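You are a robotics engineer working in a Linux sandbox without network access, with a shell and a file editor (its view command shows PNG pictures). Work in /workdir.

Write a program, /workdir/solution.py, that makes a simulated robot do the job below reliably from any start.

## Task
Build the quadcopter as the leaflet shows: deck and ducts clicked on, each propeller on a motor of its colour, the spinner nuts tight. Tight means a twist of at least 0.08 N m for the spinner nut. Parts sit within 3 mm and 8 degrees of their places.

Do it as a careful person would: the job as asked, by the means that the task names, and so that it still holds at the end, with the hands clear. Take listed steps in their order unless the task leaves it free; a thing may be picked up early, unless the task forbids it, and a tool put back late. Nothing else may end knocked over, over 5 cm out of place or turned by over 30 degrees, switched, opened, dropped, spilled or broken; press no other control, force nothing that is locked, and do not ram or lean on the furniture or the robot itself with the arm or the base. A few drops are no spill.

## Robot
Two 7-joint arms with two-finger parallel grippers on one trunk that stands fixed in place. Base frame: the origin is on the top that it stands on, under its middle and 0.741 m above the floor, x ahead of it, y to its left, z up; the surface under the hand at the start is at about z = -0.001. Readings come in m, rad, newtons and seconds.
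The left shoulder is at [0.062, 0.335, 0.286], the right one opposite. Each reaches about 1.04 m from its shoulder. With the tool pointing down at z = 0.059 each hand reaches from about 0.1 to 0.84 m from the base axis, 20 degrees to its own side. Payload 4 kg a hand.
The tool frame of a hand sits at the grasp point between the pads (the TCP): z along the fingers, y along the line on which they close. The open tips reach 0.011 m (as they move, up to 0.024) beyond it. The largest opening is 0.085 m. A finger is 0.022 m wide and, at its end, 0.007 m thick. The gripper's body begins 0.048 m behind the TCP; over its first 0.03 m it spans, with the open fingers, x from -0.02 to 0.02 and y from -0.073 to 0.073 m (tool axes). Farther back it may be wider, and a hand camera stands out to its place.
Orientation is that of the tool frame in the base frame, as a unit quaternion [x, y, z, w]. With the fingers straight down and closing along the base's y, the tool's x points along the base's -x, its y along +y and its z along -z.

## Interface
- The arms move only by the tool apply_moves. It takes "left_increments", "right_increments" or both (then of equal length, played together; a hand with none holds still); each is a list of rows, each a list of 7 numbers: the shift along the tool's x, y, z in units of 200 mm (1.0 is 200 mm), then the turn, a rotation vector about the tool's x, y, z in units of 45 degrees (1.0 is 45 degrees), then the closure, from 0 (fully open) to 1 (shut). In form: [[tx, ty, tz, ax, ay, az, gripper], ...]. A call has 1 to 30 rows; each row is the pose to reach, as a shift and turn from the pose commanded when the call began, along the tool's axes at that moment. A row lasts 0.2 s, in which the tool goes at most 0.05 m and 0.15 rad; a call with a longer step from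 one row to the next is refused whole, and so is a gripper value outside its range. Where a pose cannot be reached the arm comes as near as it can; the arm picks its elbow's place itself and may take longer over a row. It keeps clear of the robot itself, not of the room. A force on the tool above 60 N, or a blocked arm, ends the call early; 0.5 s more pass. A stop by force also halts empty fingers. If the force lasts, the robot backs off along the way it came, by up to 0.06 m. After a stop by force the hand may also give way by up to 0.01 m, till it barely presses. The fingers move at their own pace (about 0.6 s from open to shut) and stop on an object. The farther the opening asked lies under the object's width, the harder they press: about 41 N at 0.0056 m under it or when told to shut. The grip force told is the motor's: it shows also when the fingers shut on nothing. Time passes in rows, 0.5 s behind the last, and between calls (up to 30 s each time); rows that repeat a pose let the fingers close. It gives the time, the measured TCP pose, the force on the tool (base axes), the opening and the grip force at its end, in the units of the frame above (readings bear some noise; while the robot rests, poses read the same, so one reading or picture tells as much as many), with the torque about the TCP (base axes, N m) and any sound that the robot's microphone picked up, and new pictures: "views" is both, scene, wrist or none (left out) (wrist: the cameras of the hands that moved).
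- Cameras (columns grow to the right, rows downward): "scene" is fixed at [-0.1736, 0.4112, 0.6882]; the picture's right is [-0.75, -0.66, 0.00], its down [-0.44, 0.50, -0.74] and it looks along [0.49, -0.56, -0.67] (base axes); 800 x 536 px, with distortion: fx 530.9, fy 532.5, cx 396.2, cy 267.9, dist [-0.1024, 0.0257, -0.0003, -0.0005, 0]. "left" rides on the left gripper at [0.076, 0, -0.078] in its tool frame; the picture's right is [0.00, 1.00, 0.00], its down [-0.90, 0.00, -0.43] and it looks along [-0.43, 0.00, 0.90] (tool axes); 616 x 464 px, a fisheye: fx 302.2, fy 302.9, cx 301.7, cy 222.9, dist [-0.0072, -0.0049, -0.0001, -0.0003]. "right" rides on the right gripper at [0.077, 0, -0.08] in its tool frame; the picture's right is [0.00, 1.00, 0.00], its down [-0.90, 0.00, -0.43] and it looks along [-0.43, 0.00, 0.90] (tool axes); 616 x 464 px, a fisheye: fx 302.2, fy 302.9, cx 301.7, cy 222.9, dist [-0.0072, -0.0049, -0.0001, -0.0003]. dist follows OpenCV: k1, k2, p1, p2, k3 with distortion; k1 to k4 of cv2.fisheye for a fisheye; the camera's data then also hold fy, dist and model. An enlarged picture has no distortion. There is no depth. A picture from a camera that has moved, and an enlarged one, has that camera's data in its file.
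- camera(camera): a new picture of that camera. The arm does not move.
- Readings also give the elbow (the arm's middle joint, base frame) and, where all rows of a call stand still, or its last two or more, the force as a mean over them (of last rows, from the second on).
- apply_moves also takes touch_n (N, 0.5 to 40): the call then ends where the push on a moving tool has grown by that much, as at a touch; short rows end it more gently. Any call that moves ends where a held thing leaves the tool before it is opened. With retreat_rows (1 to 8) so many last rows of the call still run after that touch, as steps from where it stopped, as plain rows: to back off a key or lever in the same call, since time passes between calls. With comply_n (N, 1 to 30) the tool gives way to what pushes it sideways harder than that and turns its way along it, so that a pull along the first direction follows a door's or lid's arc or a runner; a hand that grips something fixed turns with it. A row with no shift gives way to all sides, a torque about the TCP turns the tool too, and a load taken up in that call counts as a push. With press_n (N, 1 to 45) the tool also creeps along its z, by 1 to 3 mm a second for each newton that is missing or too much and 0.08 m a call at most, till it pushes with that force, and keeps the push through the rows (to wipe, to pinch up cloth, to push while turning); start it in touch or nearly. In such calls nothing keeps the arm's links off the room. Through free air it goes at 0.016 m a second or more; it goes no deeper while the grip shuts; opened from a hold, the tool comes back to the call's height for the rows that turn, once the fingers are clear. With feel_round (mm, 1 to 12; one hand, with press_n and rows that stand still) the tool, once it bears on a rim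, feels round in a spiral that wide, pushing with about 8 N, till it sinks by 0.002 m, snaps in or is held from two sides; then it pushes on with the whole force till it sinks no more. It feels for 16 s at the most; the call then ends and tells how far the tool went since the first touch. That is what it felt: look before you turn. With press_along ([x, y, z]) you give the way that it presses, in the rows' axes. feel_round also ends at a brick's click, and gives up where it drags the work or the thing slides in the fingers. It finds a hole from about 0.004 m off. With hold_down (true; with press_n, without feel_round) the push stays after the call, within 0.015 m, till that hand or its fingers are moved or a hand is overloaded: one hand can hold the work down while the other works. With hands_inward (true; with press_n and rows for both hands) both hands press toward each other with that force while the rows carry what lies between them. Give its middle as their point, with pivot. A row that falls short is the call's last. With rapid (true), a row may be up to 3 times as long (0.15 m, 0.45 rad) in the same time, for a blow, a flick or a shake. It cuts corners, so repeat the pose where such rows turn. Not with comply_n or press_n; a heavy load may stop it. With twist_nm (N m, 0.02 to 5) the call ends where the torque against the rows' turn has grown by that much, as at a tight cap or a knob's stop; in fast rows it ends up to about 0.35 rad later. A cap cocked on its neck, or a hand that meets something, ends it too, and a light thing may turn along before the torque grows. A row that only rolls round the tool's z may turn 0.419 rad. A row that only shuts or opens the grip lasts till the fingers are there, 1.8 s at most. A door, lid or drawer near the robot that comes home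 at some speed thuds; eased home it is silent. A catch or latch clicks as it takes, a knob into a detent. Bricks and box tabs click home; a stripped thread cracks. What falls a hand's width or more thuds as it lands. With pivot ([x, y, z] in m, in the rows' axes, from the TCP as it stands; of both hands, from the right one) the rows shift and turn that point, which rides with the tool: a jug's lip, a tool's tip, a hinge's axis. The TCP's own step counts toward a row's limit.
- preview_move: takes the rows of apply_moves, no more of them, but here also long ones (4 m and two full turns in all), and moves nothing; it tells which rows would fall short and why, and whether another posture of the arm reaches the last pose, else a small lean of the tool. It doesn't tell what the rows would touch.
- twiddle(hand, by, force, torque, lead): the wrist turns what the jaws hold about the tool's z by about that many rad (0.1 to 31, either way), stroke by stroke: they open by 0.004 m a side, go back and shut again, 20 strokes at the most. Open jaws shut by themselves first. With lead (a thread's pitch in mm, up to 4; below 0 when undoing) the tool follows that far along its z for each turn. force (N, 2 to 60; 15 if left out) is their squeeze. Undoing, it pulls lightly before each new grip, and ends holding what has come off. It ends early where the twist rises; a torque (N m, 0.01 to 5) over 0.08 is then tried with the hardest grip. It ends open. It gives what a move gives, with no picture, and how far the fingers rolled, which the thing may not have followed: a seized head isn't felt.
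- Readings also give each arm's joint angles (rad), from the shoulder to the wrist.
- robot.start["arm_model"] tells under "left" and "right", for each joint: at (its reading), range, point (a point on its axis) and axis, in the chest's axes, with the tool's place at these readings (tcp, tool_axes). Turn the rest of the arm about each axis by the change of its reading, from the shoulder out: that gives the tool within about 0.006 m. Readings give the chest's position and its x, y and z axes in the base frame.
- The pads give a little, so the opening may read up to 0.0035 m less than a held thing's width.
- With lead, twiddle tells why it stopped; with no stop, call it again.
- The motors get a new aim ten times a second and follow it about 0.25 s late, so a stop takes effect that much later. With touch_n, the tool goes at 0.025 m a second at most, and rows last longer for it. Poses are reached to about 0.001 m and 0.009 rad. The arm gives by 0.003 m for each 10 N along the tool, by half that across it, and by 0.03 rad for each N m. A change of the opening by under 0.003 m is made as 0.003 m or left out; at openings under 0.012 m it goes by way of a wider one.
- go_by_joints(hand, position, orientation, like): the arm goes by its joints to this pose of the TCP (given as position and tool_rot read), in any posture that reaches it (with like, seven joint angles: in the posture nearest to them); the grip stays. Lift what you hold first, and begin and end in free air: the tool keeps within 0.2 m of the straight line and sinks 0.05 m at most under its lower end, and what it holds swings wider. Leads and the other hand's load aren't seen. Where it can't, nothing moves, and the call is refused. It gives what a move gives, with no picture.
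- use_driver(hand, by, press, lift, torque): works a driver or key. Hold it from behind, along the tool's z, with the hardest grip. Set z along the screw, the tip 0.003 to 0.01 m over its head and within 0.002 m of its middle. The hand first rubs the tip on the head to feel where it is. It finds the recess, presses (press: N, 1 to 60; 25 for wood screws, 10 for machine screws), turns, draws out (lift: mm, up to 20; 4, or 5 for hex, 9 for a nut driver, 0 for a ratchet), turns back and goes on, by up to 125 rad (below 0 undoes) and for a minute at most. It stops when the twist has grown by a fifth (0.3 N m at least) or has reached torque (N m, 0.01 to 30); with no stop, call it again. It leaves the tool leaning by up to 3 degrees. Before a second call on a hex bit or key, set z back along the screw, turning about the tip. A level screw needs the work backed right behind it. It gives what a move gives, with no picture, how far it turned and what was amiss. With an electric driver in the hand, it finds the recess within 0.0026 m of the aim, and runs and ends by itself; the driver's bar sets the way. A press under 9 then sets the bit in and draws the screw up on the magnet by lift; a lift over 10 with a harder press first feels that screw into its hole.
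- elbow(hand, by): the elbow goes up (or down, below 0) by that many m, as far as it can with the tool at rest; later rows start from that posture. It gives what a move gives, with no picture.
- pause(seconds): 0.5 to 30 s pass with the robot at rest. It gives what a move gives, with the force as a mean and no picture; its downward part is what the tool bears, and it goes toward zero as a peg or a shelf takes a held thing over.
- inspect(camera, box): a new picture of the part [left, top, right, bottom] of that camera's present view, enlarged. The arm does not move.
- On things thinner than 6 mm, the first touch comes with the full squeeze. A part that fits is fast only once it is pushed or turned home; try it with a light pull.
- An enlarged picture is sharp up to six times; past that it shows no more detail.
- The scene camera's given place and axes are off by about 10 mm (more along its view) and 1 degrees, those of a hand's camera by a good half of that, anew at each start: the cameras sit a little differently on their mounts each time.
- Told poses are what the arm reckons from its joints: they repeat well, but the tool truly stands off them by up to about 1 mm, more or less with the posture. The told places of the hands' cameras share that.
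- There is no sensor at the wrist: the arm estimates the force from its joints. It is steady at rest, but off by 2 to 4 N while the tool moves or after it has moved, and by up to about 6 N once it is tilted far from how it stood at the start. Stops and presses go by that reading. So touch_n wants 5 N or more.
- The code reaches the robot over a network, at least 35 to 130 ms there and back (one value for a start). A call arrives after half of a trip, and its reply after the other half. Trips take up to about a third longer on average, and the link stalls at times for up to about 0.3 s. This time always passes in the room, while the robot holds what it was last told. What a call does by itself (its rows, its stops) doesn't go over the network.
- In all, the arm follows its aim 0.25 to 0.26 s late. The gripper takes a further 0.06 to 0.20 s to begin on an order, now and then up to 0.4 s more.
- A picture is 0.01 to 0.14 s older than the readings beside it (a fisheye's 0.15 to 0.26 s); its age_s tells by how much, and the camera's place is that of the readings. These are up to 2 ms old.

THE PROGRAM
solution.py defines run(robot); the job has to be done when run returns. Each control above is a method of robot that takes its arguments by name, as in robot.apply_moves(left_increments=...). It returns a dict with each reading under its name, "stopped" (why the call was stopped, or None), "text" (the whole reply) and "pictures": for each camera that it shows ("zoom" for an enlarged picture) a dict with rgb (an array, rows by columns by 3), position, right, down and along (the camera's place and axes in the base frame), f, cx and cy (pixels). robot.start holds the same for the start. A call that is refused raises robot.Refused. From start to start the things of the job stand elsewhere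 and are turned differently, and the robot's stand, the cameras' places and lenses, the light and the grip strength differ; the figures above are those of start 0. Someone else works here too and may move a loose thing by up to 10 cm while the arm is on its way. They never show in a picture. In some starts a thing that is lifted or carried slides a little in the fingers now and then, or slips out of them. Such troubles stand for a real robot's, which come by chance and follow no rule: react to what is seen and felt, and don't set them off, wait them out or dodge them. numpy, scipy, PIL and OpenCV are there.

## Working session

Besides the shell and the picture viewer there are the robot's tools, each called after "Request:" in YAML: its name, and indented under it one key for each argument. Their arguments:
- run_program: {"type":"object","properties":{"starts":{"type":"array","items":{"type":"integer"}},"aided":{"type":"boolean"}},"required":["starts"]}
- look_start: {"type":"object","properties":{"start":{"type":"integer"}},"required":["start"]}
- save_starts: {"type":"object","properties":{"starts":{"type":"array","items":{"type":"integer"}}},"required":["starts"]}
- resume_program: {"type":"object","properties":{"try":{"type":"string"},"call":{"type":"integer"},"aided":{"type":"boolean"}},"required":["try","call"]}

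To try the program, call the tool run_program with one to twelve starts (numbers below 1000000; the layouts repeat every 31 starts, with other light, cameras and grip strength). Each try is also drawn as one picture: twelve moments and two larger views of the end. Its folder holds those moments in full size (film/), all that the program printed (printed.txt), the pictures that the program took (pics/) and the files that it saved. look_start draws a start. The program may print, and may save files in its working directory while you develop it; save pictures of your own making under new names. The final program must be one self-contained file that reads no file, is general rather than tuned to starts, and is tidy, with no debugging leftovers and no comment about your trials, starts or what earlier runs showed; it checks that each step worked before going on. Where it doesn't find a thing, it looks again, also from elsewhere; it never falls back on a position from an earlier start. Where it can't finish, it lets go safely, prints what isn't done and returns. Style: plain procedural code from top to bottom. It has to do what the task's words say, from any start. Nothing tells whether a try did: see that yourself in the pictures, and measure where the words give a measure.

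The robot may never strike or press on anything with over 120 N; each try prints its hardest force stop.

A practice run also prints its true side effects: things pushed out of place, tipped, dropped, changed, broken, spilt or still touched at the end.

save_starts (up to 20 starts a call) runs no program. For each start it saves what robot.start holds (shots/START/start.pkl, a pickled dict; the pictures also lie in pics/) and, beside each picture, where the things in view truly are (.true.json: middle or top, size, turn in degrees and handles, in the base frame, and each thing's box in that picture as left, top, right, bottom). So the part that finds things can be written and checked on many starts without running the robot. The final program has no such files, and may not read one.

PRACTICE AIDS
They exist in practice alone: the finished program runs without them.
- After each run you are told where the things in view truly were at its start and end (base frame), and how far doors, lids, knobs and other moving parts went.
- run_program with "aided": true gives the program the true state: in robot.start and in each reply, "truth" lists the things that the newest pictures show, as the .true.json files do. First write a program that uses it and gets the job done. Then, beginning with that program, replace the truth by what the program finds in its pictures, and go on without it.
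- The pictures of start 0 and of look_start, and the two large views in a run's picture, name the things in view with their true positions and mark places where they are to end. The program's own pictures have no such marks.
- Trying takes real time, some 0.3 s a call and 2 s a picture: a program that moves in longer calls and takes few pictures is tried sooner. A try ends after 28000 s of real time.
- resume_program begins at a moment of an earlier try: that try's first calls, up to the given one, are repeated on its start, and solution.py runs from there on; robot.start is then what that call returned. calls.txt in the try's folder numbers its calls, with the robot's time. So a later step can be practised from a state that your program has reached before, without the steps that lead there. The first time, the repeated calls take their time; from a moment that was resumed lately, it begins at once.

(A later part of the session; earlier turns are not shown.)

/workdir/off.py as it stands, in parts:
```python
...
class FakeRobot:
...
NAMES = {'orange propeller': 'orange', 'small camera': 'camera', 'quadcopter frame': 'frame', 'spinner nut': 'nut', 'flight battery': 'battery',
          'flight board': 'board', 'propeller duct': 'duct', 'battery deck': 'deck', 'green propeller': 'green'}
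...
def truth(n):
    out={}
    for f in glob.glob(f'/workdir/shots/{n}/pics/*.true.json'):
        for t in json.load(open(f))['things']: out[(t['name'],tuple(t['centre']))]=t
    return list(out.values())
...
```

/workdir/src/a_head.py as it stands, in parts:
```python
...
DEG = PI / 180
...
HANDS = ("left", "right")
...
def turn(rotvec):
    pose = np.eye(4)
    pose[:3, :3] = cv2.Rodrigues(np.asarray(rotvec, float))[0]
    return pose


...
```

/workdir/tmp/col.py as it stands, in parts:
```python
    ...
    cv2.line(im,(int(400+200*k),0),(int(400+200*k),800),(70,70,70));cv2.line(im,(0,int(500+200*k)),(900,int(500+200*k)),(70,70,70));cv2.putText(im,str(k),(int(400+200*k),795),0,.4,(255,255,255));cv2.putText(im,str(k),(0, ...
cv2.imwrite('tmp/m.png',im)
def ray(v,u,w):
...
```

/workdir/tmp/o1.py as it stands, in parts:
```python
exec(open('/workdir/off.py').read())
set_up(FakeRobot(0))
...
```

```bash
cd /workdir && cat src/f_measure.py src/h_plan.py src/i_work.py
```

```text
# ---------------------------------------------------------------- measuring

def gripper_model(opening):
    """What the gripper hides from its camera."""
    model, half, tip = new_model(), opening / 2, tip_reach(opening)
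    for side in (-1, 1):
        add_solid(model, shift(0, side * (half + 3.5)), 23.4, 8.2, 0, tip - 40, tip + 0.7)
        add_solid(model, shift(0, side * (half + 9)), 20, 12, 0, tip - 40, tip - 1)
        add_solid(model, shift(0, side * (half + 36)), 30, 72, 0, -80, tip - 33)
    add_solid(model, HERE, 60, 90, 0, -200, -52)
    return finished(model)


def camera_at(hand, tool):
    """The hand's camera as it would stand with the tool at a pose."""
    arm = world["arms"][hand]
    return {**arm["lens"], "pose": tool @ arm["mount"] @ arm["error"], "bodies": [(gripper_model(opening_of(hand)), tool)]}


def view_of(hand, picture):
    arm, told = world["arms"][hand], told_pose(picture)
    tool = told @ inverse(arm["mount"])
    if arm["load"]:
        move_thing(arm["load"][0], tool @ arm["load"][1])
    return {**picture, "hand": hand, "told": told, "tool": tool, "pose": told @ arm["error"], "cast": arm["cast"],
            "bodies": [(gripper_model(opening_of(hand)), tool)]}


def close_up(hand, points, margin):
    """An enlarged picture of some points in the room and a margin round them."""
    camera = camera_at(hand, tool_pose(hand))
    rows, columns = camera["rgb"].shape[:2]
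    pixels = project(camera, np.atleast_2d(points))
    margin *= camera["f"] / np.linalg.norm(np.atleast_2d(points) - camera["pose"][:3, 3], axis=1).min()
    half = int(np.clip(np.ptp(pixels, axis=0).max() / 2 + margin, 45, 190))
    u, v = (int(value) for value in np.clip((pixels.min(0) + pixels.max(0)) / 2, half, [columns - half, 0.86 * rows - half]))
    reply = world["robot"].inspect(camera=hand, box=[u - half, v - half, u + half, v + half])
    return view_of(hand, reply["pictures"]["zoom"])


def portrait(hand, model, pose, margin):
    """An enlarged picture of what the hand's camera should see of a part."""
    points = contours(model, pose, camera_at(hand, tool_pose(hand)))[0]
    return close_up(hand, points if len(points) else pose[:3, 3], margin)


def things_of(name, *states):
    return [thing for thing in world["things"] if thing["kind"] == name and (not states or thing["state"] in states)]


def add_thing(name, pose):
    world["things"].append({"kind": name, "pose": pose, "state": "loose"})
    return world["things"][-1]


def move_thing(thing, pose):
    """Notes a new pose; what sits on the frame goes with it."""
    thing["pose"] = pose
    for part in world["things"]:
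        if thing["kind"] == "frame" and part["state"] == "seated":
            part["pose"] = pose @ part["on_frame"]


def model_of(name):
    """The model to look for; that of the frame includes the parts that sit on it."""
    model = KINDS[name]["model"]
    for thing in world["things"]:
        if name == "frame" and thing["state"] == "seated":
            part, at = KINDS[thing["kind"]]["model"], thing["on_frame"]
            model = {**model, "solids": model["solids"] + [(solid[0] @ inverse(at), *solid[1:]) for solid in part["solids"]]}
            for key, ways in (("edges", (3, 6)), ("limbs", (3,)), ("patches", (3,))):
                rows = part[key].copy()
                rows[:, :3] = apply(at, rows[:, :3])
                for k in ways:
                    rows[:, k:k + 3] = rows[:, k:k + 3] @ at[:3, :3].T
                model[key] = np.vstack([model[key], rows])
    return model


def neighbours(thing):
    """The other parts that may hide some of a thing."""
    reach = KINDS[thing["kind"]]["radius"] + 70
    return [(KINDS[other["kind"]]["model"], other["pose"]) for other in world["things"]
            if other is not thing and other["state"] != "lost" and (thing["kind"], other["state"]) != ("frame", "seated")
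            and np.linalg.norm(middle_of(other) - middle_of(thing)) < reach + KINDS[other["kind"]]["radius"]]


def turned(name, pose, rotvec):
    """The pose turned about the part's middle."""
    middle = apply(pose, KINDS[name]["height"] / 2 * Z)
    return shift(*middle) @ turn(rotvec) @ shift(*-middle) @ pose


def at_rest(name, pose, table):
    """The nearest pose in which the part lies flat on the table or its holder; None if it lies askew."""
    for rest in KINDS[name]["rests"]:
        flat = turn(Z * yaw_of(pose @ inverse(rest))) @ rest
        flat[:3, 3] = *pose[:2, 3], table + rest[2, 3]
        distance, angle = gap(flat, pose)
        if distance < 5 and angle < 7 * DEG:
            return flat
    return None


def agrees(found):
    return found["edges"] > 0.42 and found["edges"] + found["colours"] / 2 > 0.85


def sight(hand, thing, reach):
    """Measures a resting part anew, up to reach from where it was; False if it is not there."""
    name = thing["kind"]
    model = model_of(name)
    view, others = portrait(hand, model, thing["pose"], reach + 3), neighbours(thing)
    flat = at_rest(name, thing["pose"], world["arms"][hand]["table"])
    pose, spread = (thing["pose"], (4, 4, 2, 6, 6, 8)) if flat is None else (flat, (4, 4, 0.3, 0.1, 0.1, 8))
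    step = 1.5 / KINDS[name]["radius"]
    guesses = [turned(name, pose, Z * k * step) for k in range(-2, 3)]
    found = fit(model, pose, [view], spread, others=others)
    if found["edges"] < 0.55 or gap(found["pose"], pose)[0] > 1.2:
        starts = search(model, guesses, view, reach, 1.2, others=others)
        found = best_fit(model, starts + [pose], [view], spread, others=others)
    if agrees(found):
        move_thing(thing, found["pose"])
    return agrees(found)


def sight_load(hand):
    """Measures how a part sits in the hand; False if it is not there."""
    arm = world["arms"][hand]
    thing, held = arm["load"]
    name = thing["kind"]
    model = model_of(name)
    view = portrait(hand, model, tool_pose(hand) @ held, 8)
    tool, pose = view["tool"], thing["pose"]
    found = fit(model, pose, [view], (1.5, 0.5, 0.3, 1, 2, 4), axes=tool)
    if found["edges"] < 0.6 or gap(found["pose"], pose)[0] > 1.2:
        guesses = [turned(name, shift(*z * tool[:3, 2]) @ pose, a * DEG * tool[:3, 1])
                   for a in range(-20, 21, 5) for z in (-2, 0, 2, 4, 6)]
        starts = search(model, guesses, view, 6, 1.0, axes=(tool[:3, 0], tool[:3, 1] / 4))
        found = best_fit(model, starts + [pose], [view], (2, 0.5, 1.5, 1, 5, 4), axes=tool)
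    if agrees(found):
        arm["load"] = thing, inverse(tool) @ found["pose"]
        move_thing(thing, found["pose"])
    return agrees(found)


def solve_mount(hand, sightings, pose):
    """The error of the camera's mount and the flat pose of a part that reconcile several sightings of it."""
    def error_of(values):
        return shift(*values[:3]) @ turn(values[3:6] / 200)

    def pose_of(values):
        return shift(*values[6:9]) @ turn(Z * values[9] / 200)

    def misfit(values):
        rows = [values[:6] / [5, 5, 5, 2, 2, 2]]
        for view, found in sightings:
            seen = view["told"] @ error_of(values) @ inverse(view["pose"]) @ found["pose"]
            doubt = 4 * np.linalg.inv(found["certainty"] + 1e-6 * np.eye(6)) + np.diag([0.15] * 3 + [0.002] * 3) ** 2
            difference = np.r_[seen[:3, 3] - values[6:9], rotvec_of(seen @ inverse(pose_of(values)))]
            rows.append(np.linalg.solve(np.linalg.cholesky(doubt), difference))
        return np.hstack(rows)

    solution = least_squares(misfit, np.r_[np.zeros(6), pose[:3, 3], 200 * yaw_of(pose)], loss="soft_l1", f_scale=2)
    return error_of(solution.x), pose_of(solution.x), np.abs(solution.fun).max()


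def calibrate(hand, thing):
    """Learns how the hand's camera sits on its mount, and the table's height, by looking at one part from all sides."""
    arm, name, sightings, mounts = world["arms"][hand], thing["kind"], [], []
    middle, model = middle_of(thing), model_of(name)
    bearing = np.arctan2(*(middle - shoulder_of(hand))[1::-1])
    stands = [shift(*middle) @ pointing(bearing + yaw * DEG, tilt * DEG) @ shift(-aside, 0, -height) for yaw, tilt, aside, height in
              ((0, 0, 30, 190), (115, 0, 0, 75), (0, 0, 0, 75), (-115, 0, 0, 75), (-90, -18, 0, 85), (-90, 25, 0, 85),
               (0, 25, 0, 85), (0, -18, 0, 85))]
    stands = [stand for stand in stands if clear_posture(hand, stand, 85, berth=10) is not None][:6]
    if len(stands) < 5 or not park(other_hand(hand)):
        return False
    pose, error = thing["pose"], arm["error"]
    for stand in stands:
        if travel(hand, stand):
            view = close_up(hand, middle, KINDS[name]["radius"] + 16)
            view["pose"] = view["told"] @ error
            starts = search(model, [turned(name, pose, Z * a * DEG) for a in (-4, 0, 4)], view, 16, 1.5, keep=1)
            found = best_fit(model, starts, [view], (8, 8, 8, 2, 2, 8), reaches=(3, 1.5, 0.9, 0.55, 0.35))
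            if not agrees(found):
                return False
            sightings.append((view, found))
            mounts.append(inverse(tool_pose(hand)) @ view["told"])
            error, pose, worst = solve_mount(hand, sightings, pose)
    if len(sightings) < 5 or worst > 8:
        return False
    mount = shift(*np.mean(mounts, 0)[:3, 3]) @ turn(np.mean([rotvec_of(mount) for mount in mounts], 0))
    arm.update(error=error, mount=mount, table=pose[2, 3], calibrated=True)
    world["table"] = pose[2, 3]
    move_thing(thing, pose)
    return True


# ---------------------------------------------------------------- choosing a grasp

def tips_on(grip, approach, floors):
    """Where the finger tips go, in the part's axes, so that the pads cover most of the faces; and how much they cover.

    A floor is a direction and the level along it that both corners of the tips have to stay above.
    """
    across, edge = np.cross(grip["axis"], Z), np.cross(grip["axis"], approach)
    ticks, shares = np.arange(-16, 16.1, 0.4), np.linspace(-0.8, 0.8, 5)
    tips = (grip["centre"] + ticks[:, None, None] * across + ticks[:, None] * Z).reshape(-1, 3)
    for up, level in floors:
        tips = tips[tips @ up - 11 * abs(edge @ up) >= level - 0.05]
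    if not len(tips):
        return None, 0.0
    spots = grip["centre"] + (shares[:, None, None] * grip["span"][0] * across + shares[:, None] * grip["span"][1] * Z).reshape(-1, 3)
    depth, aside = (tips[:, None] - spots) @ approach, np.abs((tips[:, None] - spots) @ edge)
    cover = np.clip(np.minimum(depth, 11 - aside) / 2 + 0.25, 0, 1).mean(1)
    best = np.argmax(cover - 0.01 * np.abs((tips - grip["centre"]) @ edge) + 0.002 * np.minimum(depth.min(1), 3))
    return tips[best], cover[best]


def holds(name, source, target, seating):
    """The ways to hold a part that is to go from one pose to another, as the tool's poses in the part's axes."""
    facts, found = KINDS[name], []
    for grip, angle in itertools.product(facts["grips"], range(-180, 180, 10)):
        approach = turn(grip["axis"] * angle * DEG)[:3, :3] @ -Z
        leans = [angle_between(approach, -pose[2, :3]) / DEG for pose in (source, target)]
        level = abs(source[2, :3] @ grip["axis"]) < 0.6 and abs(target[2, :3] @ grip["axis"]) < 0.2
        if not level or leans[0] > 62 or leans[1] > (facts["slant"] if seating else 60) + 2:
            continue
        floors = [(source[2, :3], world["table"] + 1.2 - source[2, 3] + abs(source[2, :3] @ grip["axis"]) * (grip["width"] / 2 + 11))]
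        if not seating:
            floors.append((target[2, :3], world["table"] + (1.2 if leans[1] < 5 else -0.5) - target[2, 3]))
        if seating or grip["ledge"]:
            floors.append((Z, grip["floor"]))
        tips, cover = tips_on(grip, approach, floors)
        for side in (-1, 1) if cover > 0.3 else ():
            tool = shift(*tips - tip_reach(grip["width"]) * approach)
            tool[:3, :3] = np.array([np.cross(side * grip["axis"], approach), side * grip["axis"], approach]).T
            under = sum(max(0.0, -pose[2, :3] @ tool[:3, 0] - 0.55) for pose in (source, target))
            cost = sum(leans) / 20 + 3 * (1 - cover) + 10 * under + 0.12 * (grip["width"] - facts["grips"][0]["width"])
            found.append({"tool": tool, "width": grip["width"], "cost": cost})
    return sorted(found, key=lambda hold: hold["cost"])


def strain(hand, thing, pose, hold, opening):
    """How awkward it is to have the open hand round a part at a pose, and to come there; None if it cannot be done."""
    tool = pose @ hold["tool"]
    joints = clear_posture(hand, shift(0, 0, 2) @ tool, opening, ignore=[thing])
    if joints is None or any(clear_posture(hand, away, opening, ignore=[thing], berth=3) is None
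                             for away in (tool @ shift(0, 0, -45), shift(0, 0, 45) @ tool)):
        return None
    return 0.3 * abs(joints[6]) + 0.5 * abs(joints[4]) + 1.5 * max(0.0, abs(joints[3] - 1.6) - 0.6)


def ways_to_pick(thing, target, seating):
    """Every hand and hold with which a part can be picked up so as to end turned like the target, the best first."""
    source = at_rest(thing["kind"], thing["pose"], world["table"])
    source, ways = thing["pose"] if source is None else source, []
    for hold, hand in itertools.product(holds(thing["kind"], source, target, seating), HANDS):
        for play in (16, 8) if world["arms"][hand]["calibrated"] else ():
            cost = strain(hand, thing, source, hold, hold["width"] + play)
            if cost is not None:
                failures = sum(tried == hand and gap(tool, hold["tool"])[1] < 0.1 for tried, tool in thing.get("failures", ()))
                cost += hold["cost"] + 0.5 * world["arms"][hand]["parked"] + 4 / play + failures
                ways.append({**hold, "hand": hand, "opening": hold["width"] + play, "cost": cost})
                break
    return sorted(ways, key=lambda way: way["cost"])


def plan_seating(thing, seat):
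    """The best way to take a part straight to its seat on the frame, or None."""
    frame, count, plans = things_of("frame")[0], KINDS[thing["kind"]]["symmetry"], []
    for way in ways_to_pick(thing, frame["pose"] @ seat, True):
        if plans and way["cost"] > min(plan["cost"] for plan in plans):
            break
        for k in range(count):
            target = seat @ turn(Z * 2 * PI * k / count)
            cost = strain(way["hand"], thing, frame["pose"] @ target, way, way["width"] + 8)
            if cost is not None:
                outward = (target @ way["tool"])[:2, 0] @ seat[:2, 3] / 100
                plans.append({**way, "target": target, "cost": way["cost"] + cost + 0.7 + outward})
    return min(plans, key=lambda plan: plan["cost"], default=None)


def free_spots(thing):
    """Bare places on the table with room for a part and a hand round it, the handiest first."""
    spots = np.array([(x, y, world["table"]) for x in range(200, 620, 20) for y in range(-400, 320, 20)], float)
    room = clutter_distance(spots)
    for model, pose, _ in world["fixtures"]:
        room = np.minimum(room, distance_to(model, pose, spots + 10 * Z))
    for other in world["things"]:
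        if other is not thing and other["state"] == "loose":
            seats = [apply(other["pose"], (x, y, 0)) for x, y, _ in MOTORS] if other["kind"] == "frame" else []
            for centre, radius in [(middle_of(other), min(KINDS[other["kind"]]["radius"], 75))] + [(seat, 46) for seat in seats]:
                room = np.minimum(room, np.linalg.norm((spots - centre)[:, :2], axis=1) - radius)
    room -= 125 if thing["kind"] == "frame" else KINDS[thing["kind"]]["radius"]
    reach = np.array([np.linalg.norm((spots - shoulder_of(hand))[:, :2], axis=1) for hand in HANDS])
    merit = np.minimum(room, 60) - 0.15 * np.abs(reach - 430).max(0)
    chosen = []
    for k in np.argsort(-merit):
        if room[k] > 8 and all(np.linalg.norm(spots[k] - spot) > 55 for spot in chosen):
            chosen.append(spots[k])
    return chosen[:14]


def plan_shift(thing, suits, rest=HERE):
    """A way to set a part down at a bare place, lying as rest says, in a pose for which suits is true; or None."""
    ways = ways_to_pick(thing, shift(0, 0, world["table"]) @ rest, False)[:6]
    for spot in free_spots(thing) if ways else ():
        plans = []
        for way, k in itertools.product(ways, range(12)):
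            target = shift(*spot) @ turn(Z * (yaw_of(thing["pose"]) + k * PI / 6)) @ rest
            cost = strain(way["hand"], thing, shift(0, 0, 1) @ target, way, way["width"] + 12)
            if cost is not None:
                plans.append({**way, "target": target, "cost": way["cost"] + cost})
        for plan in sorted(plans, key=lambda plan: plan["cost"])[:4]:
            before, thing["pose"] = thing["pose"], plan["target"]
            good, thing["pose"] = suits(thing), before
            if good:
                return plan
    return None


# ---------------------------------------------------------------- handling

def holding(hand):
    """Whether the fingers still stand on the part that they took."""
    arm = world["arms"][hand]
    return opening_of(hand) > 1 and abs(opening_of(hand) - arm["width"] + 1) < 3.2 and reading(hand, "grasp_force") > 8


def let_go(hand, state, play=10.0, back=45.0):
    """Opens the fingers and draws them back; state is what has become of the part."""
    arm = world["arms"][hand]
    thing, held = arm["load"]
    move_thing(thing, tool_pose(hand) @ held)
    thing["state"], arm["load"] = state, None
    set_opening(hand, min(85.5, arm["width"] + play))
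    if back:
        glide(hand, tool_pose(hand) @ shift(0, 0, -back), step=6)


def pick(thing, plan):
    """Takes a part up as planned; False if it has moved or did not come along."""
    hand, hold, planned = plan["hand"], plan["tool"], thing["pose"]
    arm = world["arms"][hand]
    thing.setdefault("failures", []).append((hand, hold))
    if not park(other_hand(hand)):
        return False
    set_opening(hand, plan["opening"])
    if not travel(hand, planned @ hold @ shift(0, 0, -45)):
        return False
    for reach in (12, 3):
        if not sight(hand, thing, reach):
            thing["state"] = "lost"
            return False
        if strain(hand, thing, thing["pose"], plan, plan["opening"]) is None:
            return False
        if not arrive(hand, thing["pose"] @ hold @ shift(0, 0, -22)):
            return False
    grasp = thing["pose"] @ hold
    glide(hand, grasp, step=2.0, touch_n=7)
    if gap(tool_pose(hand), grasp)[0] > 2:
        glide(hand, grasp @ shift(0, 0, -45), step=6)
        return False
    set_opening(hand, plan["width"] - 7)
    thing["state"] = "held"
    arm.update(load=(thing, shift(*(inverse(tool_pose(hand)) @ grasp)[:3, 3] * [1, 0, 1]) @ inverse(hold)), width=plan["width"])
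    if not holding(hand):
        let_go(hand, "loose", plan["opening"] - plan["width"])
        return False
    glide(hand, shift(0, 0, 14) @ grasp, step=3)
    glide(hand, shift(0, 0, 45) @ grasp, step=10)
    if not holding(hand):
        let_go(hand, "lost", back=0)
        return False
    thing["failures"].clear()
    return True


def set_down(hand, target):
    """Sets the held part down on the table."""
    arm = world["arms"][hand]
    target = shift(0, 0, arm["table"] - world["table"]) @ target
    if not travel(hand, shift(0, 0, 30) @ target @ inverse(arm["load"][1])) or not holding(hand):
        return False
    sight_load(hand)
    tool = target @ inverse(arm["load"][1])
    corners = apply(tool, [(x, 0, tip_reach(arm["width"])) for x in (-11, 11)])
    tool = shift(0, 0, max(0.3, arm["table"] + 0.7 - corners[:, 2].min())) @ tool
    glide(hand, shift(0, 0, 8) @ tool, step=6)
    glide(hand, tool, step=1.2, touch_n=7)
    let_go(hand, "loose", 14)
    return True


def height_over(hand, seat):
    """How far the held part is above its seat."""
    return (inverse(things_of("frame")[0]["pose"] @ seat) @ tool_pose(hand) @ world["arms"][hand]["load"][1])[2, 3]


def insert(hand, seat):
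    """Brings the held part over its seat, lines it up by sight and lowers it till it bears."""
    arm, frame = world["arms"][hand], things_of("frame")[0]
    lead = KINDS[arm["load"][0]["kind"]]["lead"]

    def aim(height):
        return frame["pose"] @ shift(0, 0, height) @ seat @ inverse(arm["load"][1])

    if not travel(hand, aim(45)):
        return False
    for reach in (10, 3):
        if not (holding(hand) and sight_load(hand) and sight(hand, frame, reach) and arrive(hand, aim(lead + 2 + reach / 3))):
            return False
    send(hand, [aim(height) for height in np.arange(lead + 2, -1.1, -1.0)], touch_n=12)
    if height_over(hand, seat) > 2.2:
        send(hand, [arm["aim"]] * 2, press_n=12, feel_round=2, press_along=(-arm["aim"][2, :3]).tolist())
    return True


def press_home(hand, thing):
    """Presses with the finger tips on a part that lies on its seat, harder and harder, till it snaps in."""
    arm, (opening, level) = world["arms"][hand], KINDS[thing["kind"]]["press"]
    tools = [thing["pose"] @ shift(0, 0, level + tip_reach(opening) + 3) @ pointing(k * PI / 2) for k in range(4)]
    tools = [tool for tool in tools if clear_posture(hand, tool, opening) is not None]
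    if not tools:
        return False
    tool = min(tools, key=lambda pose: gap(pose, tool_pose(hand))[1])
    set_opening(hand, opening)
    if not (travel(hand, shift(0, 0, 40) @ tool) and arrive(hand, tool)):
        return False
    world["snapped"] = False
    glide(hand, shift(0, 0, -6) @ tool, step=1.5, touch_n=7)
    for force in (18, 27, 36, 45):
        if not world["snapped"]:
            send(hand, [arm["aim"]] * 6, press_n=force)
    glide(hand, shift(0, 0, 40) @ tool, step=6)
    return world["snapped"]
```

```bash
cd /workdir && cat dev/dbg.py dev/t1.py dev/t2.py dev/t3.py dev/t4.py off.py build.py lg.sh; ls runs; ls tmp | head -50
```

```text
import time as _time, pickle as _pickle, traceback as _tb
np.set_printoptions(suppress=True, precision=2, linewidth=170)
_D = dict(n=0, depth=0, calls=0, truth=[], t0=_time.time(), last=None)
_NAMES = {'orange propeller': 'orange', 'small camera': 'camera', 'quadcopter frame': 'frame', 'spinner nut': 'nut', 'flight battery': 'battery',
          'flight board': 'board', 'propeller duct': 'duct', 'battery deck': 'deck', 'green propeller': 'green'}
def _p(*a):
    with open('log.txt', 'a') as f: f.write('  ' * _D['depth'] + ' '.join(str(x) for x in a) + '\n')
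def _ps(p): return f"{p[:3,3]} yaw {yaw_of(p)/DEG:.1f} tilt {np.degrees(np.arccos(np.clip(p[2,2],-1,1))):.1f}"
def _fmt(a):
    if isinstance(a, np.ndarray): return _ps(a) if a.shape == (4, 4) else str(a)[:80]
    if isinstance(a, dict):
        if 'kind' in a and 'pose' in a: return f"<{a['kind']} {a.get('state')} {_ps(a['pose'])}>"
        if 'hand' in a and 'cost' in a: return f"<plan {a['hand']} w{a['width']} o{a['opening']} cost {a['cost']:.2f} hold {_ps(a['tool'])} target {_ps(a['target']) if 'target' in a else ''}>"
        return '{..}'
    if callable(a): return 'fn'
    return str(a)[:80]
def _overlay(v, items, text=''):
    im = (255 * (v['rgb'][:, :, ::-1] / 255.) ** 0.7).astype(np.uint8).copy()
    for m, p, o in items:
        P, N = contours(m, p, v, o)
        for u in project(v, P): cv2.circle(im, (int(u[0] * 8), int(u[1] * 8)), 9, (255, 0, 255), -1, cv2.LINE_AA, 3)
    cv2.putText(im, text, (5, 20), 0, 0.6, (0, 0, 0), 3); cv2.putText(im, text, (5, 20), 0, 0.6, (255, 255, 255), 1)
    return im
_fit = fit
def fit(model, pose, views, spread, axes=HERE, others=(), **k):
    r = _fit(model, pose, views, spread, axes, others, **k); r['_dbg'] = (model, views, others, pose); return r
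_agrees = agrees
def agrees(found, *a, **k):
    ok = _agrees(found, *a, **k)
    if '_dbg' in found and found is not _D['last']:
        _D['last'] = found; _D['n'] += 1
        model, views, others, first = found['_dbg']
        name = next((n for n in KINDS if KINDS[n]['model'] is model), 'frame+')
        text = f"{_D['n']} {name} e{found['edges']:.2f} c{found['colours']:.2f} {'ok' if ok else 'NO'}"
        _p('fit', text, _ps(found['pose']), 'moved', found['pose'][:3, 3] - first[:3, 3])
        cv2.imwrite(f"f{_D['n']:03d}.jpg", _overlay(views[-1], [(model, found['pose'], others)], text), [1, 85])
    return ok
def _wrap(name):
    f = globals()[name]
    def g(*a, **k):
        t = _time.time()
        _p(f"> {name}", *[_fmt(x) for x in a], *[f"{n}={_fmt(x)}" for n, x in k.items()], f"[call {_D['calls']} t {world['readings'].get('time_s')}]")
        _D['depth'] += 1
        try: r = f(*a, **k)
        finally: _D['depth'] -= 1
        extra = ''
        if name == 'sight_load' and r: extra = 'held ' + _ps(world['arms'][a[0]]['load'][1])
        _p(f"< {name}", _fmt(r), extra, f"({_time.time()-t:.1f}s)")
        return r
    globals()[name] = g
for _n in 'calibrate pick set_down insert plan_seating plan_shift sight_load let_go travel adopt press_home tighten check_seat survey find look_round fit_part clear_away steady_frame'.split():
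    if _n in globals(): _wrap(_n)
class _Robot:
    def __init__(s, r): s.r = r; s.start = r.start; s.Refused = r.Refused
    def __getattr__(s, n):
        def g(**k):
            try: r = getattr(s.r, n)(**k)
            except s.Refused as e: _p('REFUSED', n, e); raise
            _D['calls'] += 1
            if r.get('truth'): _D['truth'] = r['truth']
            extra = [l for l in r['text'].split('\n') if l and not l.startswith(('time_s', 'left_', 'right_', 'chest', 'truth', 'left joints', 'right joints'))]
            opts = {a: b for a, b in k.items() if 'increments' not in a}
            if n not in ('inspect', 'camera') and (extra or r['stopped'] or opts):
                h = k.get('hand') or ('left' if 'left_increments' in k else 'right')
                _p(f"#{_D['calls']} {n} {opts if n!='go_by_joints' else ''} pos", 1000 * np.array(r.get(h + '_position', [0])), 'F', r.get(h + '_wrist_force'), 'M', r.get(h + '_moment'), 'open', r.get(h + '_opening'), r.get(h + '_grasp_force'), 'STOP' if r['stopped'] else '', extra)
            return r
        return g
def _save_world(name):
    _pickle.dump({k: v for k, v in world.items() if k not in ('robot', 'views')}, open(name, 'wb'))
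def _snap(hand, name, centre=None, radius=110):
    v = close_up(hand, middle_of(things_of('frame')[0]) if centre is None else centre, radius)
    cv2.imwrite(name + '.jpg', _overlay(v, [], name), [1, 88])
def _truth_pose(t, table=None):
    k = _NAMES[t['name']]; c = 1000 * np.array(t['centre']); foot = 1000 * t['foot_top_z'][0]
    p = shift(c[0], c[1], foot) @ turn(Z * t['yaw'] * DEG)
    if k == 'nut' and t['tilt'] > 45: p = p @ KINDS['nut']['rests'][1]
    if k == 'camera': p = p @ shift(0, 5.5, 0)
    return k, p
def _load_world(robot, path):
    world.clear(); world.update(_pickle.load(open(path, 'rb'))); world['robot'] = robot; world['views'] = []
    note(robot.start)
def run(robot):
    robot = _Robot(robot); set_up(robot)
    for t in robot.start['truth']:
        if t['name'] in _NAMES: add_thing(*_truth_pose(t))
    world['clutter'] = np.full(MAP_SHAPE, 200.0); world['clutter'][int((600 + 200) / 4):] = 0; world['clutter'][:, int(1300 / 4):] = 0; world['clutter'][:, :int(540 / 4)] = 0
    world['clutter'][int((555 + 200) / 4):, :int(1230 / 4)] = 0
    world['clutter'] = 4 * ndimage.distance_transform_edt(world['clutter'])
    frame = things_of('frame')[0]
    ducts = sorted(things_of('duct'), key=lambda d: np.linalg.norm(d['pose'][:2, 3] - [380, 0]))
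    for h in HANDS:
        calibrate(h, ducts[0]); a = world['arms'][h]; _p(h, a['error'][:3, 3], 1000 * rotvec_of(a['error']), a['table'])
    seats = [('camera', shift(0, -51.5, 12.2)), ('board', shift(0, 4, 16.1)), ('deck', shift(0, 4, 38.2)), ('battery', shift(0, 4, 42.7)), ('duct', shift(68, 50, 12)), ('orange', shift(68, 50, 27.1) @ turn(Z * PI / 2)), ('nut', shift(68, 50, 35.4))]
    for name, seat in seats:
        thing = ducts[0] if name == 'duct' else things_of(name, 'loose')[0]
        plan = plan_seating(thing, seat)
        if plan is None:
            plan = plan_shift(thing, lambda t: plan_seating(t, seat))
            if not pick(thing, plan): return
            set_down(plan['hand'], plan['target'])
            plan = plan_seating(thing, seat)
        hand = plan['hand']
        if not pick(thing, plan): return
        if not insert(hand, plan['target']): return
        _p('height', height_over(hand, plan['target']))
        _snap(hand, 's_' + name + '0', middle_of(thing, tool_pose(hand) @ world['arms'][hand]['load'][1]), 60)
        if name == 'nut':
            _save_world(f"w{_D['calls']}.pkl")
            for i in range(3):
                r = note(robot.twiddle(hand=hand, by=12, lead=1.0, torque=0.12))
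                _snap(hand, f's_tw{i}', None, 130)
            return
        let_go(hand, 'seated')
        thing['on_frame'] = plan['target']; thing['state'] = 'loose'
        sight(hand, frame, 3)
        thing['pose'] = frame['pose'] @ plan['target']
        v = close_up(hand, middle_of(thing), KINDS[name]['radius'] + 10)
        f = fit(KINDS[name]['model'], thing['pose'], [v], (1, 1, 2, 3, 3, 5), others=neighbours(thing)); agrees(f)
        _p('ON FRAME', name, _ps(inverse(frame['pose']) @ f['pose']))
        thing['state'] = 'seated'
        if KINDS[name]['press']:
            press_home(hand, thing)
            sight(hand, frame, 3)
            v = close_up(hand, middle_of(thing), KINDS[name]['radius'] + 10)
            f = fit(KINDS[name]['model'], thing['pose'], [v], (1, 1, 2, 3, 3, 5), others=neighbours(thing)); agrees(f)
            _p('ON FRAME', name, _ps(inverse(frame['pose']) @ f['pose']))
        _save_world(f"w{_D['calls']}.pkl")
def run(robot):
    robot = _Robot(robot); set_up(robot)
    world['clutter'] = np.full(MAP_SHAPE, 200.0)
    h = 'right'; park('left')
    travel(h, shift(330, -70, 170) @ pointing(0.0))
    cmd = tool_pose(h)
    def go(d, n=1, rep=2, **k):
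        nonlocal cmd
        rows = [[*map(float, cmd[:3, :3].T @ np.array(d) * min(1, (i + 1) / n) / 200), 0, 0, 0, 0] for i in range(n + rep)]
        note(robot.apply_moves(right_increments=rows, **k)); cmd = shift(*d) @ cmd
        _p(d, n, rep, 'err', tool_pose(h)[:3, 3] - cmd[:3, 3], 'rot', 1000 * rotvec_of(tool_pose(h) @ inverse(cmd)), 'F', reading(h, 'wrist_force'), list(joints_of(h).tolist()))
    for i in range(3): go([0, 0, 0])
    for i in range(4): go([0, 0, -4], 2)
    for i in range(5): go([0.3, 0, 0])
    for i in range(6): go([-0.3, 0, 0])
    for i in range(5): go([0, 0.3, 0])
    for i in range(6): go([0, -0.3, 0])
    for i in range(4): go([0, 0, -4], 4)
    for i in range(4): go([0.3, 0, -3], 3)
    for i in range(4): go([0, 0.3, -3], 3)
    for i in range(4): go([0, 0, -4], 4, 0)
    for i in range(3): go([0, 0, 0], 4, 6)
    for i in range(3):
        go([0, 0, 20], 2); go([0, 0, -20], 2)
    for i in range(3):
        go([0, 0, 20], 2); go([0, 0, -20], 10)
    for i in range(3):
        go([0, 0, 20], 2); go([0, 0, -20], 10, 10)
def run(robot):
    robot = _Robot(robot); _load_world(robot, '/workdir/runs/012_start33/w231.pkl'); _D['calls'] = 231
    seat = shift(68, 50, 35.7); thing = things_of('nut')[2]
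    plan = plan_shift(thing, lambda t: plan_seating(t, seat))
    if plan is None:
        plan = plan_shift(thing, lambda t: ways_to_pick(t, shift(0, 0, world['table']), False), KINDS['nut']['rests'][1])
        pick(thing, plan); set_down(plan['hand'], plan['target'])
        plan = plan_shift(thing, lambda t: plan_seating(t, seat))
    if not pick(thing, plan): return
    set_down(plan['hand'], plan['target'])
    plan = plan_seating(thing, seat); hand = plan['hand']
    if not pick(thing, plan): return
    if not insert(hand, plan['target'] @ shift(0, 0, 3)): return
    _p('height', height_over(hand, plan['target']))
    _snap(hand, 's_nut', middle_of(thing, tool_pose(hand) @ world['arms'][hand]['load'][1]), 40)
    _save_world(f"w{_D['calls']}.pkl")
    for i in range(3):
        r = note(robot.twiddle(hand=hand, by=12, lead=1.0, torque=0.12))
        _snap(hand, f's_tw{i}', None, 130)
def run(robot):
    robot = _Robot(robot); _load_world(robot, '/workdir/runs/013_start33/w286.pkl'); _D['calls'] = 292
    hand = 'right'; arm = world['arms'][hand]; thing = arm['load'][0]; arm['load'] = None; thing['state'] = 'loose'
    frame = things_of('frame')[0]
    def meas():
        sight(hand, frame, 8)
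        thing['pose'] = frame['pose'] @ shift(68, 50, 36)
        v = close_up(hand, middle_of(thing), 25)
        f = fit(KINDS['nut']['model'], thing['pose'], [v], (0.2, 0.2, 2, 0.3, 0.3, 5), others=neighbours(thing)); agrees(f)
        _p('ON FRAME', _ps(inverse(frame['pose']) @ f['pose']))
    meas()
    for i in range(3):
        r = note(robot.twiddle(hand=hand, by=6, lead=1.0, torque=0.12)); _p({k: v for k, v in r.items() if not k.startswith(('left', 'right', 'text', 'truth', 'chest'))})
        meas()
import pickle,glob,json,sys,time
exec(''.join(open(f).read() for f in sorted(glob.glob('/workdir/src/*.py'))))
class FakeRobot:
    class Refused(Exception):pass
    def __init__(s,n): s.start=pickle.load(open(f'/workdir/shots/{n}/start.pkl','rb'))
NAMES = {'orange propeller': 'orange', 'small camera': 'camera', 'quadcopter frame': 'frame', 'spinner nut': 'nut', 'flight battery': 'battery',
          'flight board': 'board', 'propeller duct': 'duct', 'battery deck': 'deck', 'green propeller': 'green'}
np.set_printoptions(suppress=True, precision=2, linewidth=170)
def truth_pose(t):
    k = NAMES[t['name']]; c = 1000 * np.array(t['centre']); foot = 1000 * t['foot_top_z'][0]
    p = shift(c[0], c[1], foot) @ turn(Z * t['yaw'] * DEG)
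    if k == 'nut' and t['tilt'] > 45: p = p @ KINDS['nut']['rests'][1]
    if k == 'camera': p = p @ shift(0, 5.5, 0)
    return k, p
def truth(n):
    out={}
    for f in glob.glob(f'/workdir/shots/{n}/pics/*.true.json'):
        for t in json.load(open(f))['things']: out[(t['name'],tuple(t['centre']))]=t
    return list(out.values())
def ps(p): return f"{p[:3,3]} yaw {yaw_of(p)/DEG:.1f} tilt {np.degrees(np.arccos(np.clip(p[2,2],-1,1))):.1f}"
import sys,glob
s=''.join(open(f).read() for f in sorted(glob.glob('/workdir/src/*.py')))
for d in sys.argv[1:]: s+='\n\n'+open(f'/workdir/dev/{d}.py').read()
open('/workdir/solution.py','w').write(s)
compile(s,'solution.py','exec');print(len(s.splitlines()),'lines')
#!/bin/bash
# usage: lg.sh [run-dir-pattern]
d=$(ls -d /workdir/runs/*$1* | tail -1); echo $d
grep -v "[<>] travel.*\(True\|call\)\|> plan_\|adopt\|go_by\|let_go\|> sight_load" $d/log.txt | sed 's/apply_moves //; s/M \[[^]]*\] //; s/; the commanded pose.*//; s/the force on the tool changed by as much as was asked/touch/; s/  */ /g'
002_start1
003_start1
004_start2
005_start2
006_start2
008_start2
009_start2
010_start2
011_start33
012_start33
013_start33
014_start33
col.py
m.png
m2.png
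o1.py
p.txt
```

View /workdir/start0/pics/000_scene.png

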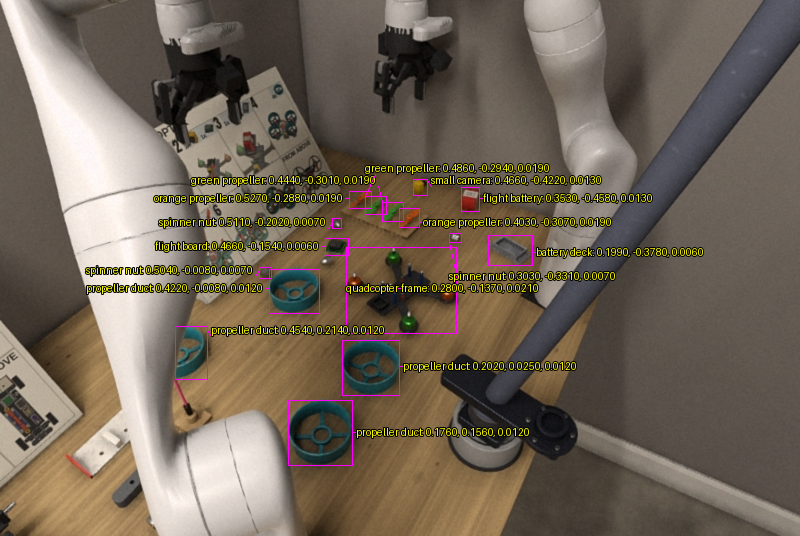

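```bash
cd /workdir && cat > tmp/lay.py <<'E'
exec(open('/workdir/off.py').read())
ims=[]
for n in range(21):
    im=np.full((330,400,3),255,np.uint8)
    def P(x,y): return (int(200-y/4.5),int(270-x/4))
    r=FakeRobot(n)
    for t in truth(n):
        c=1000*np.array(t['centre']); s=1000*np.array(t['size'])
        col={'frame':(0,0,0),'duct':(160,140,0),'nut':(255,0,255),'orange':(0,130,255),'green':(0,170,0),'battery':(0,0,255),'camera':(0,200,220),'deck':(120,120,120),'board':(0,90,0)}.get(NAMES.get(t['name']),(255,120,120))
        R=turn(Z*t['yaw']*DEG)[:2,:2]
        pts=np.array([P(*(c[:2]+R@(s[:2]*[i,j]/2))) for i,j in((1,1),(1,-1),(-1,-1),(-1,1))])
        cv2.polylines(im,[pts],True,col,1 if t['name'] not in NAMES else 2)
    for b in ((0,0),(60,330),(60,-330)): cv2.circle(im,P(*b),11,(0,0,0),-1)
    for h in HANDS:
        p=1000*np.array(r.start[h+'_position']); cv2.drawMarker(im,P(*p[:2]),(0,0,255),0,10); cv2.putText(im,str(int(p[2])),P(*p[:2]),0,0.35,(0,0,255))
    cv2.putText(im,str(n),(5,20),0,0.7,(0,0,0),2); cv2.rectangle(im,(0,0),(399,329),(0,0,0))
    ims.append(im)
ims+= [ims[0]*0]*3
cv2.imwrite('tmp/m.png',np.vstack([np.hstack(ims[i:i+4]) for i in range(0,24,4)]))
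E
python3 tmp/lay.py; python3 - <<'E'
import pickle,cv2,numpy as np
d=pickle.load(open('/workdir/runs/006_start2/data.pkl','rb'))
print(type(d),len(d)); e=d[0] if isinstance(d,list) else d
print([ (k,type(v)) for k,v in e.items()][:30] if isinstance(e,dict) else [type(x) for x in e])
E
```

```text
<class 'dict'> 2
[('data', <class 'list'>), ('start', <class 'dict'>)]
```

View /workdir/tmp/m.png

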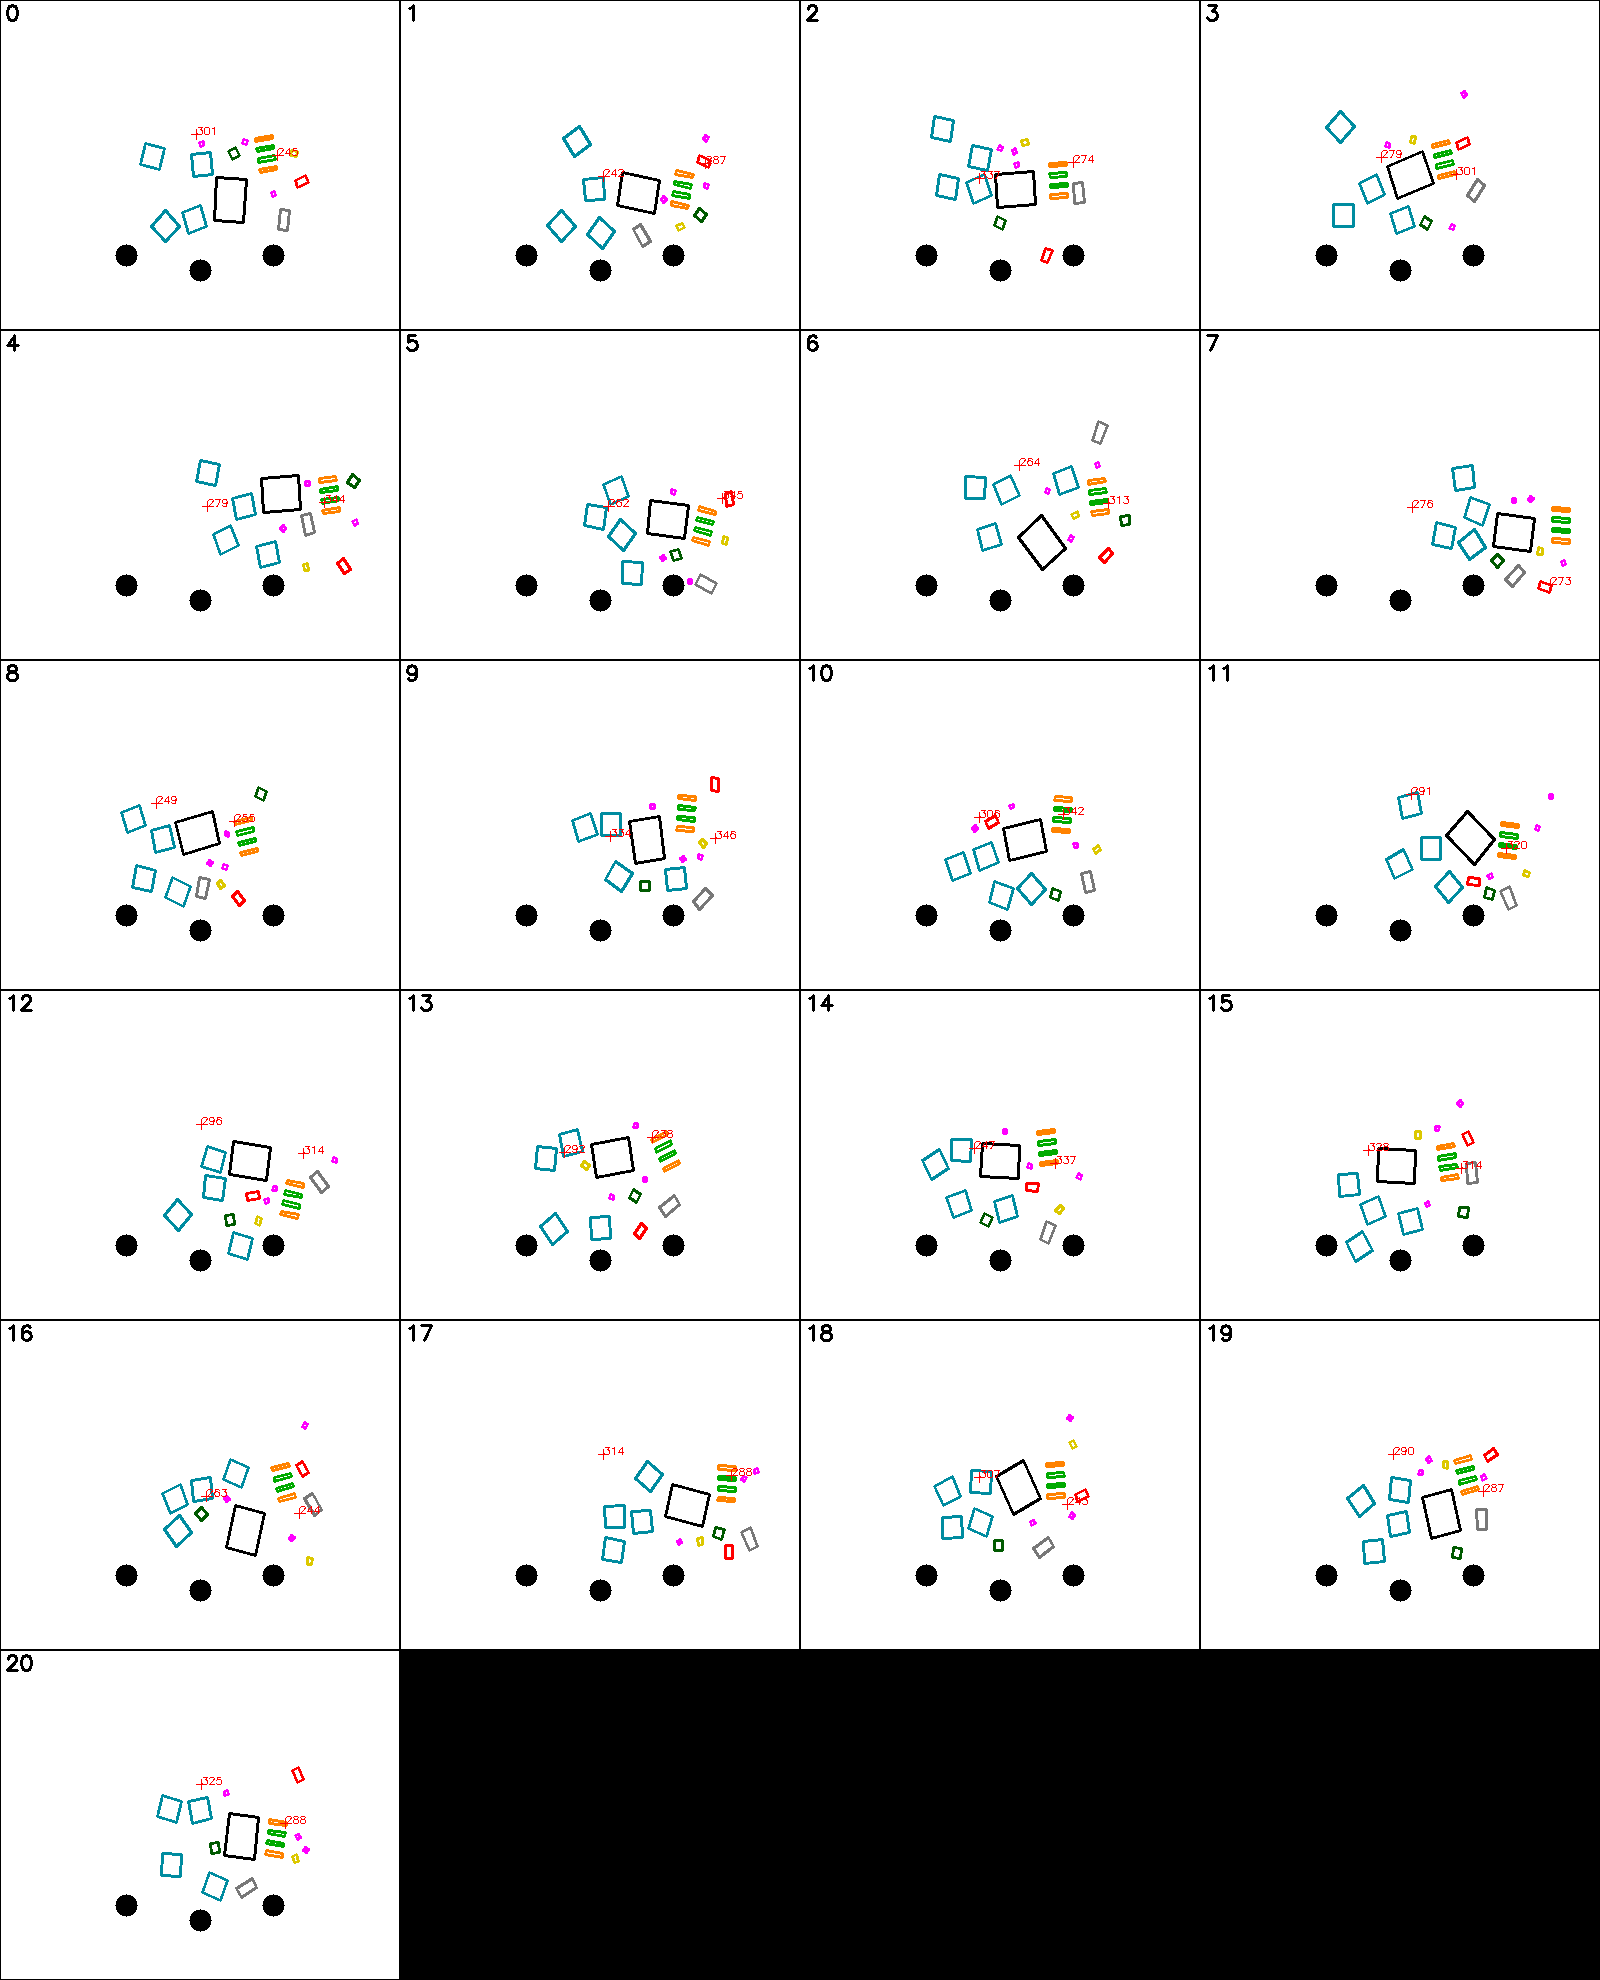

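```bash
cd /workdir && cat > tmp/v.py <<'E'
exec(open('/workdir/off.py').read())
d=pickle.load(open('/workdir/runs/006_start2/data.pkl','rb'))['data']
print([type(x) for x in d[0]] if not isinstance(d[0],dict) else d[0].keys())
ims=[]
for i in (0,3,6,9,12,15):
    e=d[i]; p=e['pic'] if 'pic' in e else e
    print(i,{k:(v if k!='rgb' else '') for k,v in p.items() if k in('position','along','down')})
    ims.append(p['rgb'][:,:,::-1])
cv2.imwrite('tmp/m.png',np.vstack([np.hstack(ims[:3]),np.hstack(ims[3:])]))
E
python3 tmp/v.py
```

```text
dict_keys(['h', 'name', 'pic', 'truth', 'r'])
0 {'position': array([ 0.38, -0.21,  0.39]), 'down': array([0.  , 0.96, 0.27]), 'along': array([-0.  ,  0.27, -0.96])}
3 {'position': array([ 0.37, -0.15,  0.4 ]), 'down': array([-1.  ,  0.  ,  0.01]), 'along': array([-0.01, -0.02, -1.  ])}
6 {'position': array([ 0.42, -0.15,  0.37]), 'down': array([-0.82, -0.01,  0.58]), 'along': array([-0.58,  0.01, -0.82])}
9 {'position': array([ 0.38, -0.11,  0.36]), 'down': array([-0.  , -0.76,  0.65]), 'along': array([ 0.  , -0.65, -0.76])}
12 {'position': array([0.38, 0.02, 0.38]), 'down': array([0.  , 0.9 , 0.43]), 'along': array([-0.  ,  0.43, -0.9 ])}
15 {'position': array([0.37, 0.1 , 0.41]), 'down': array([-1.  , -0.  ,  0.01]), 'along': array([-0.01,  0.  , -1.  ])}
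```

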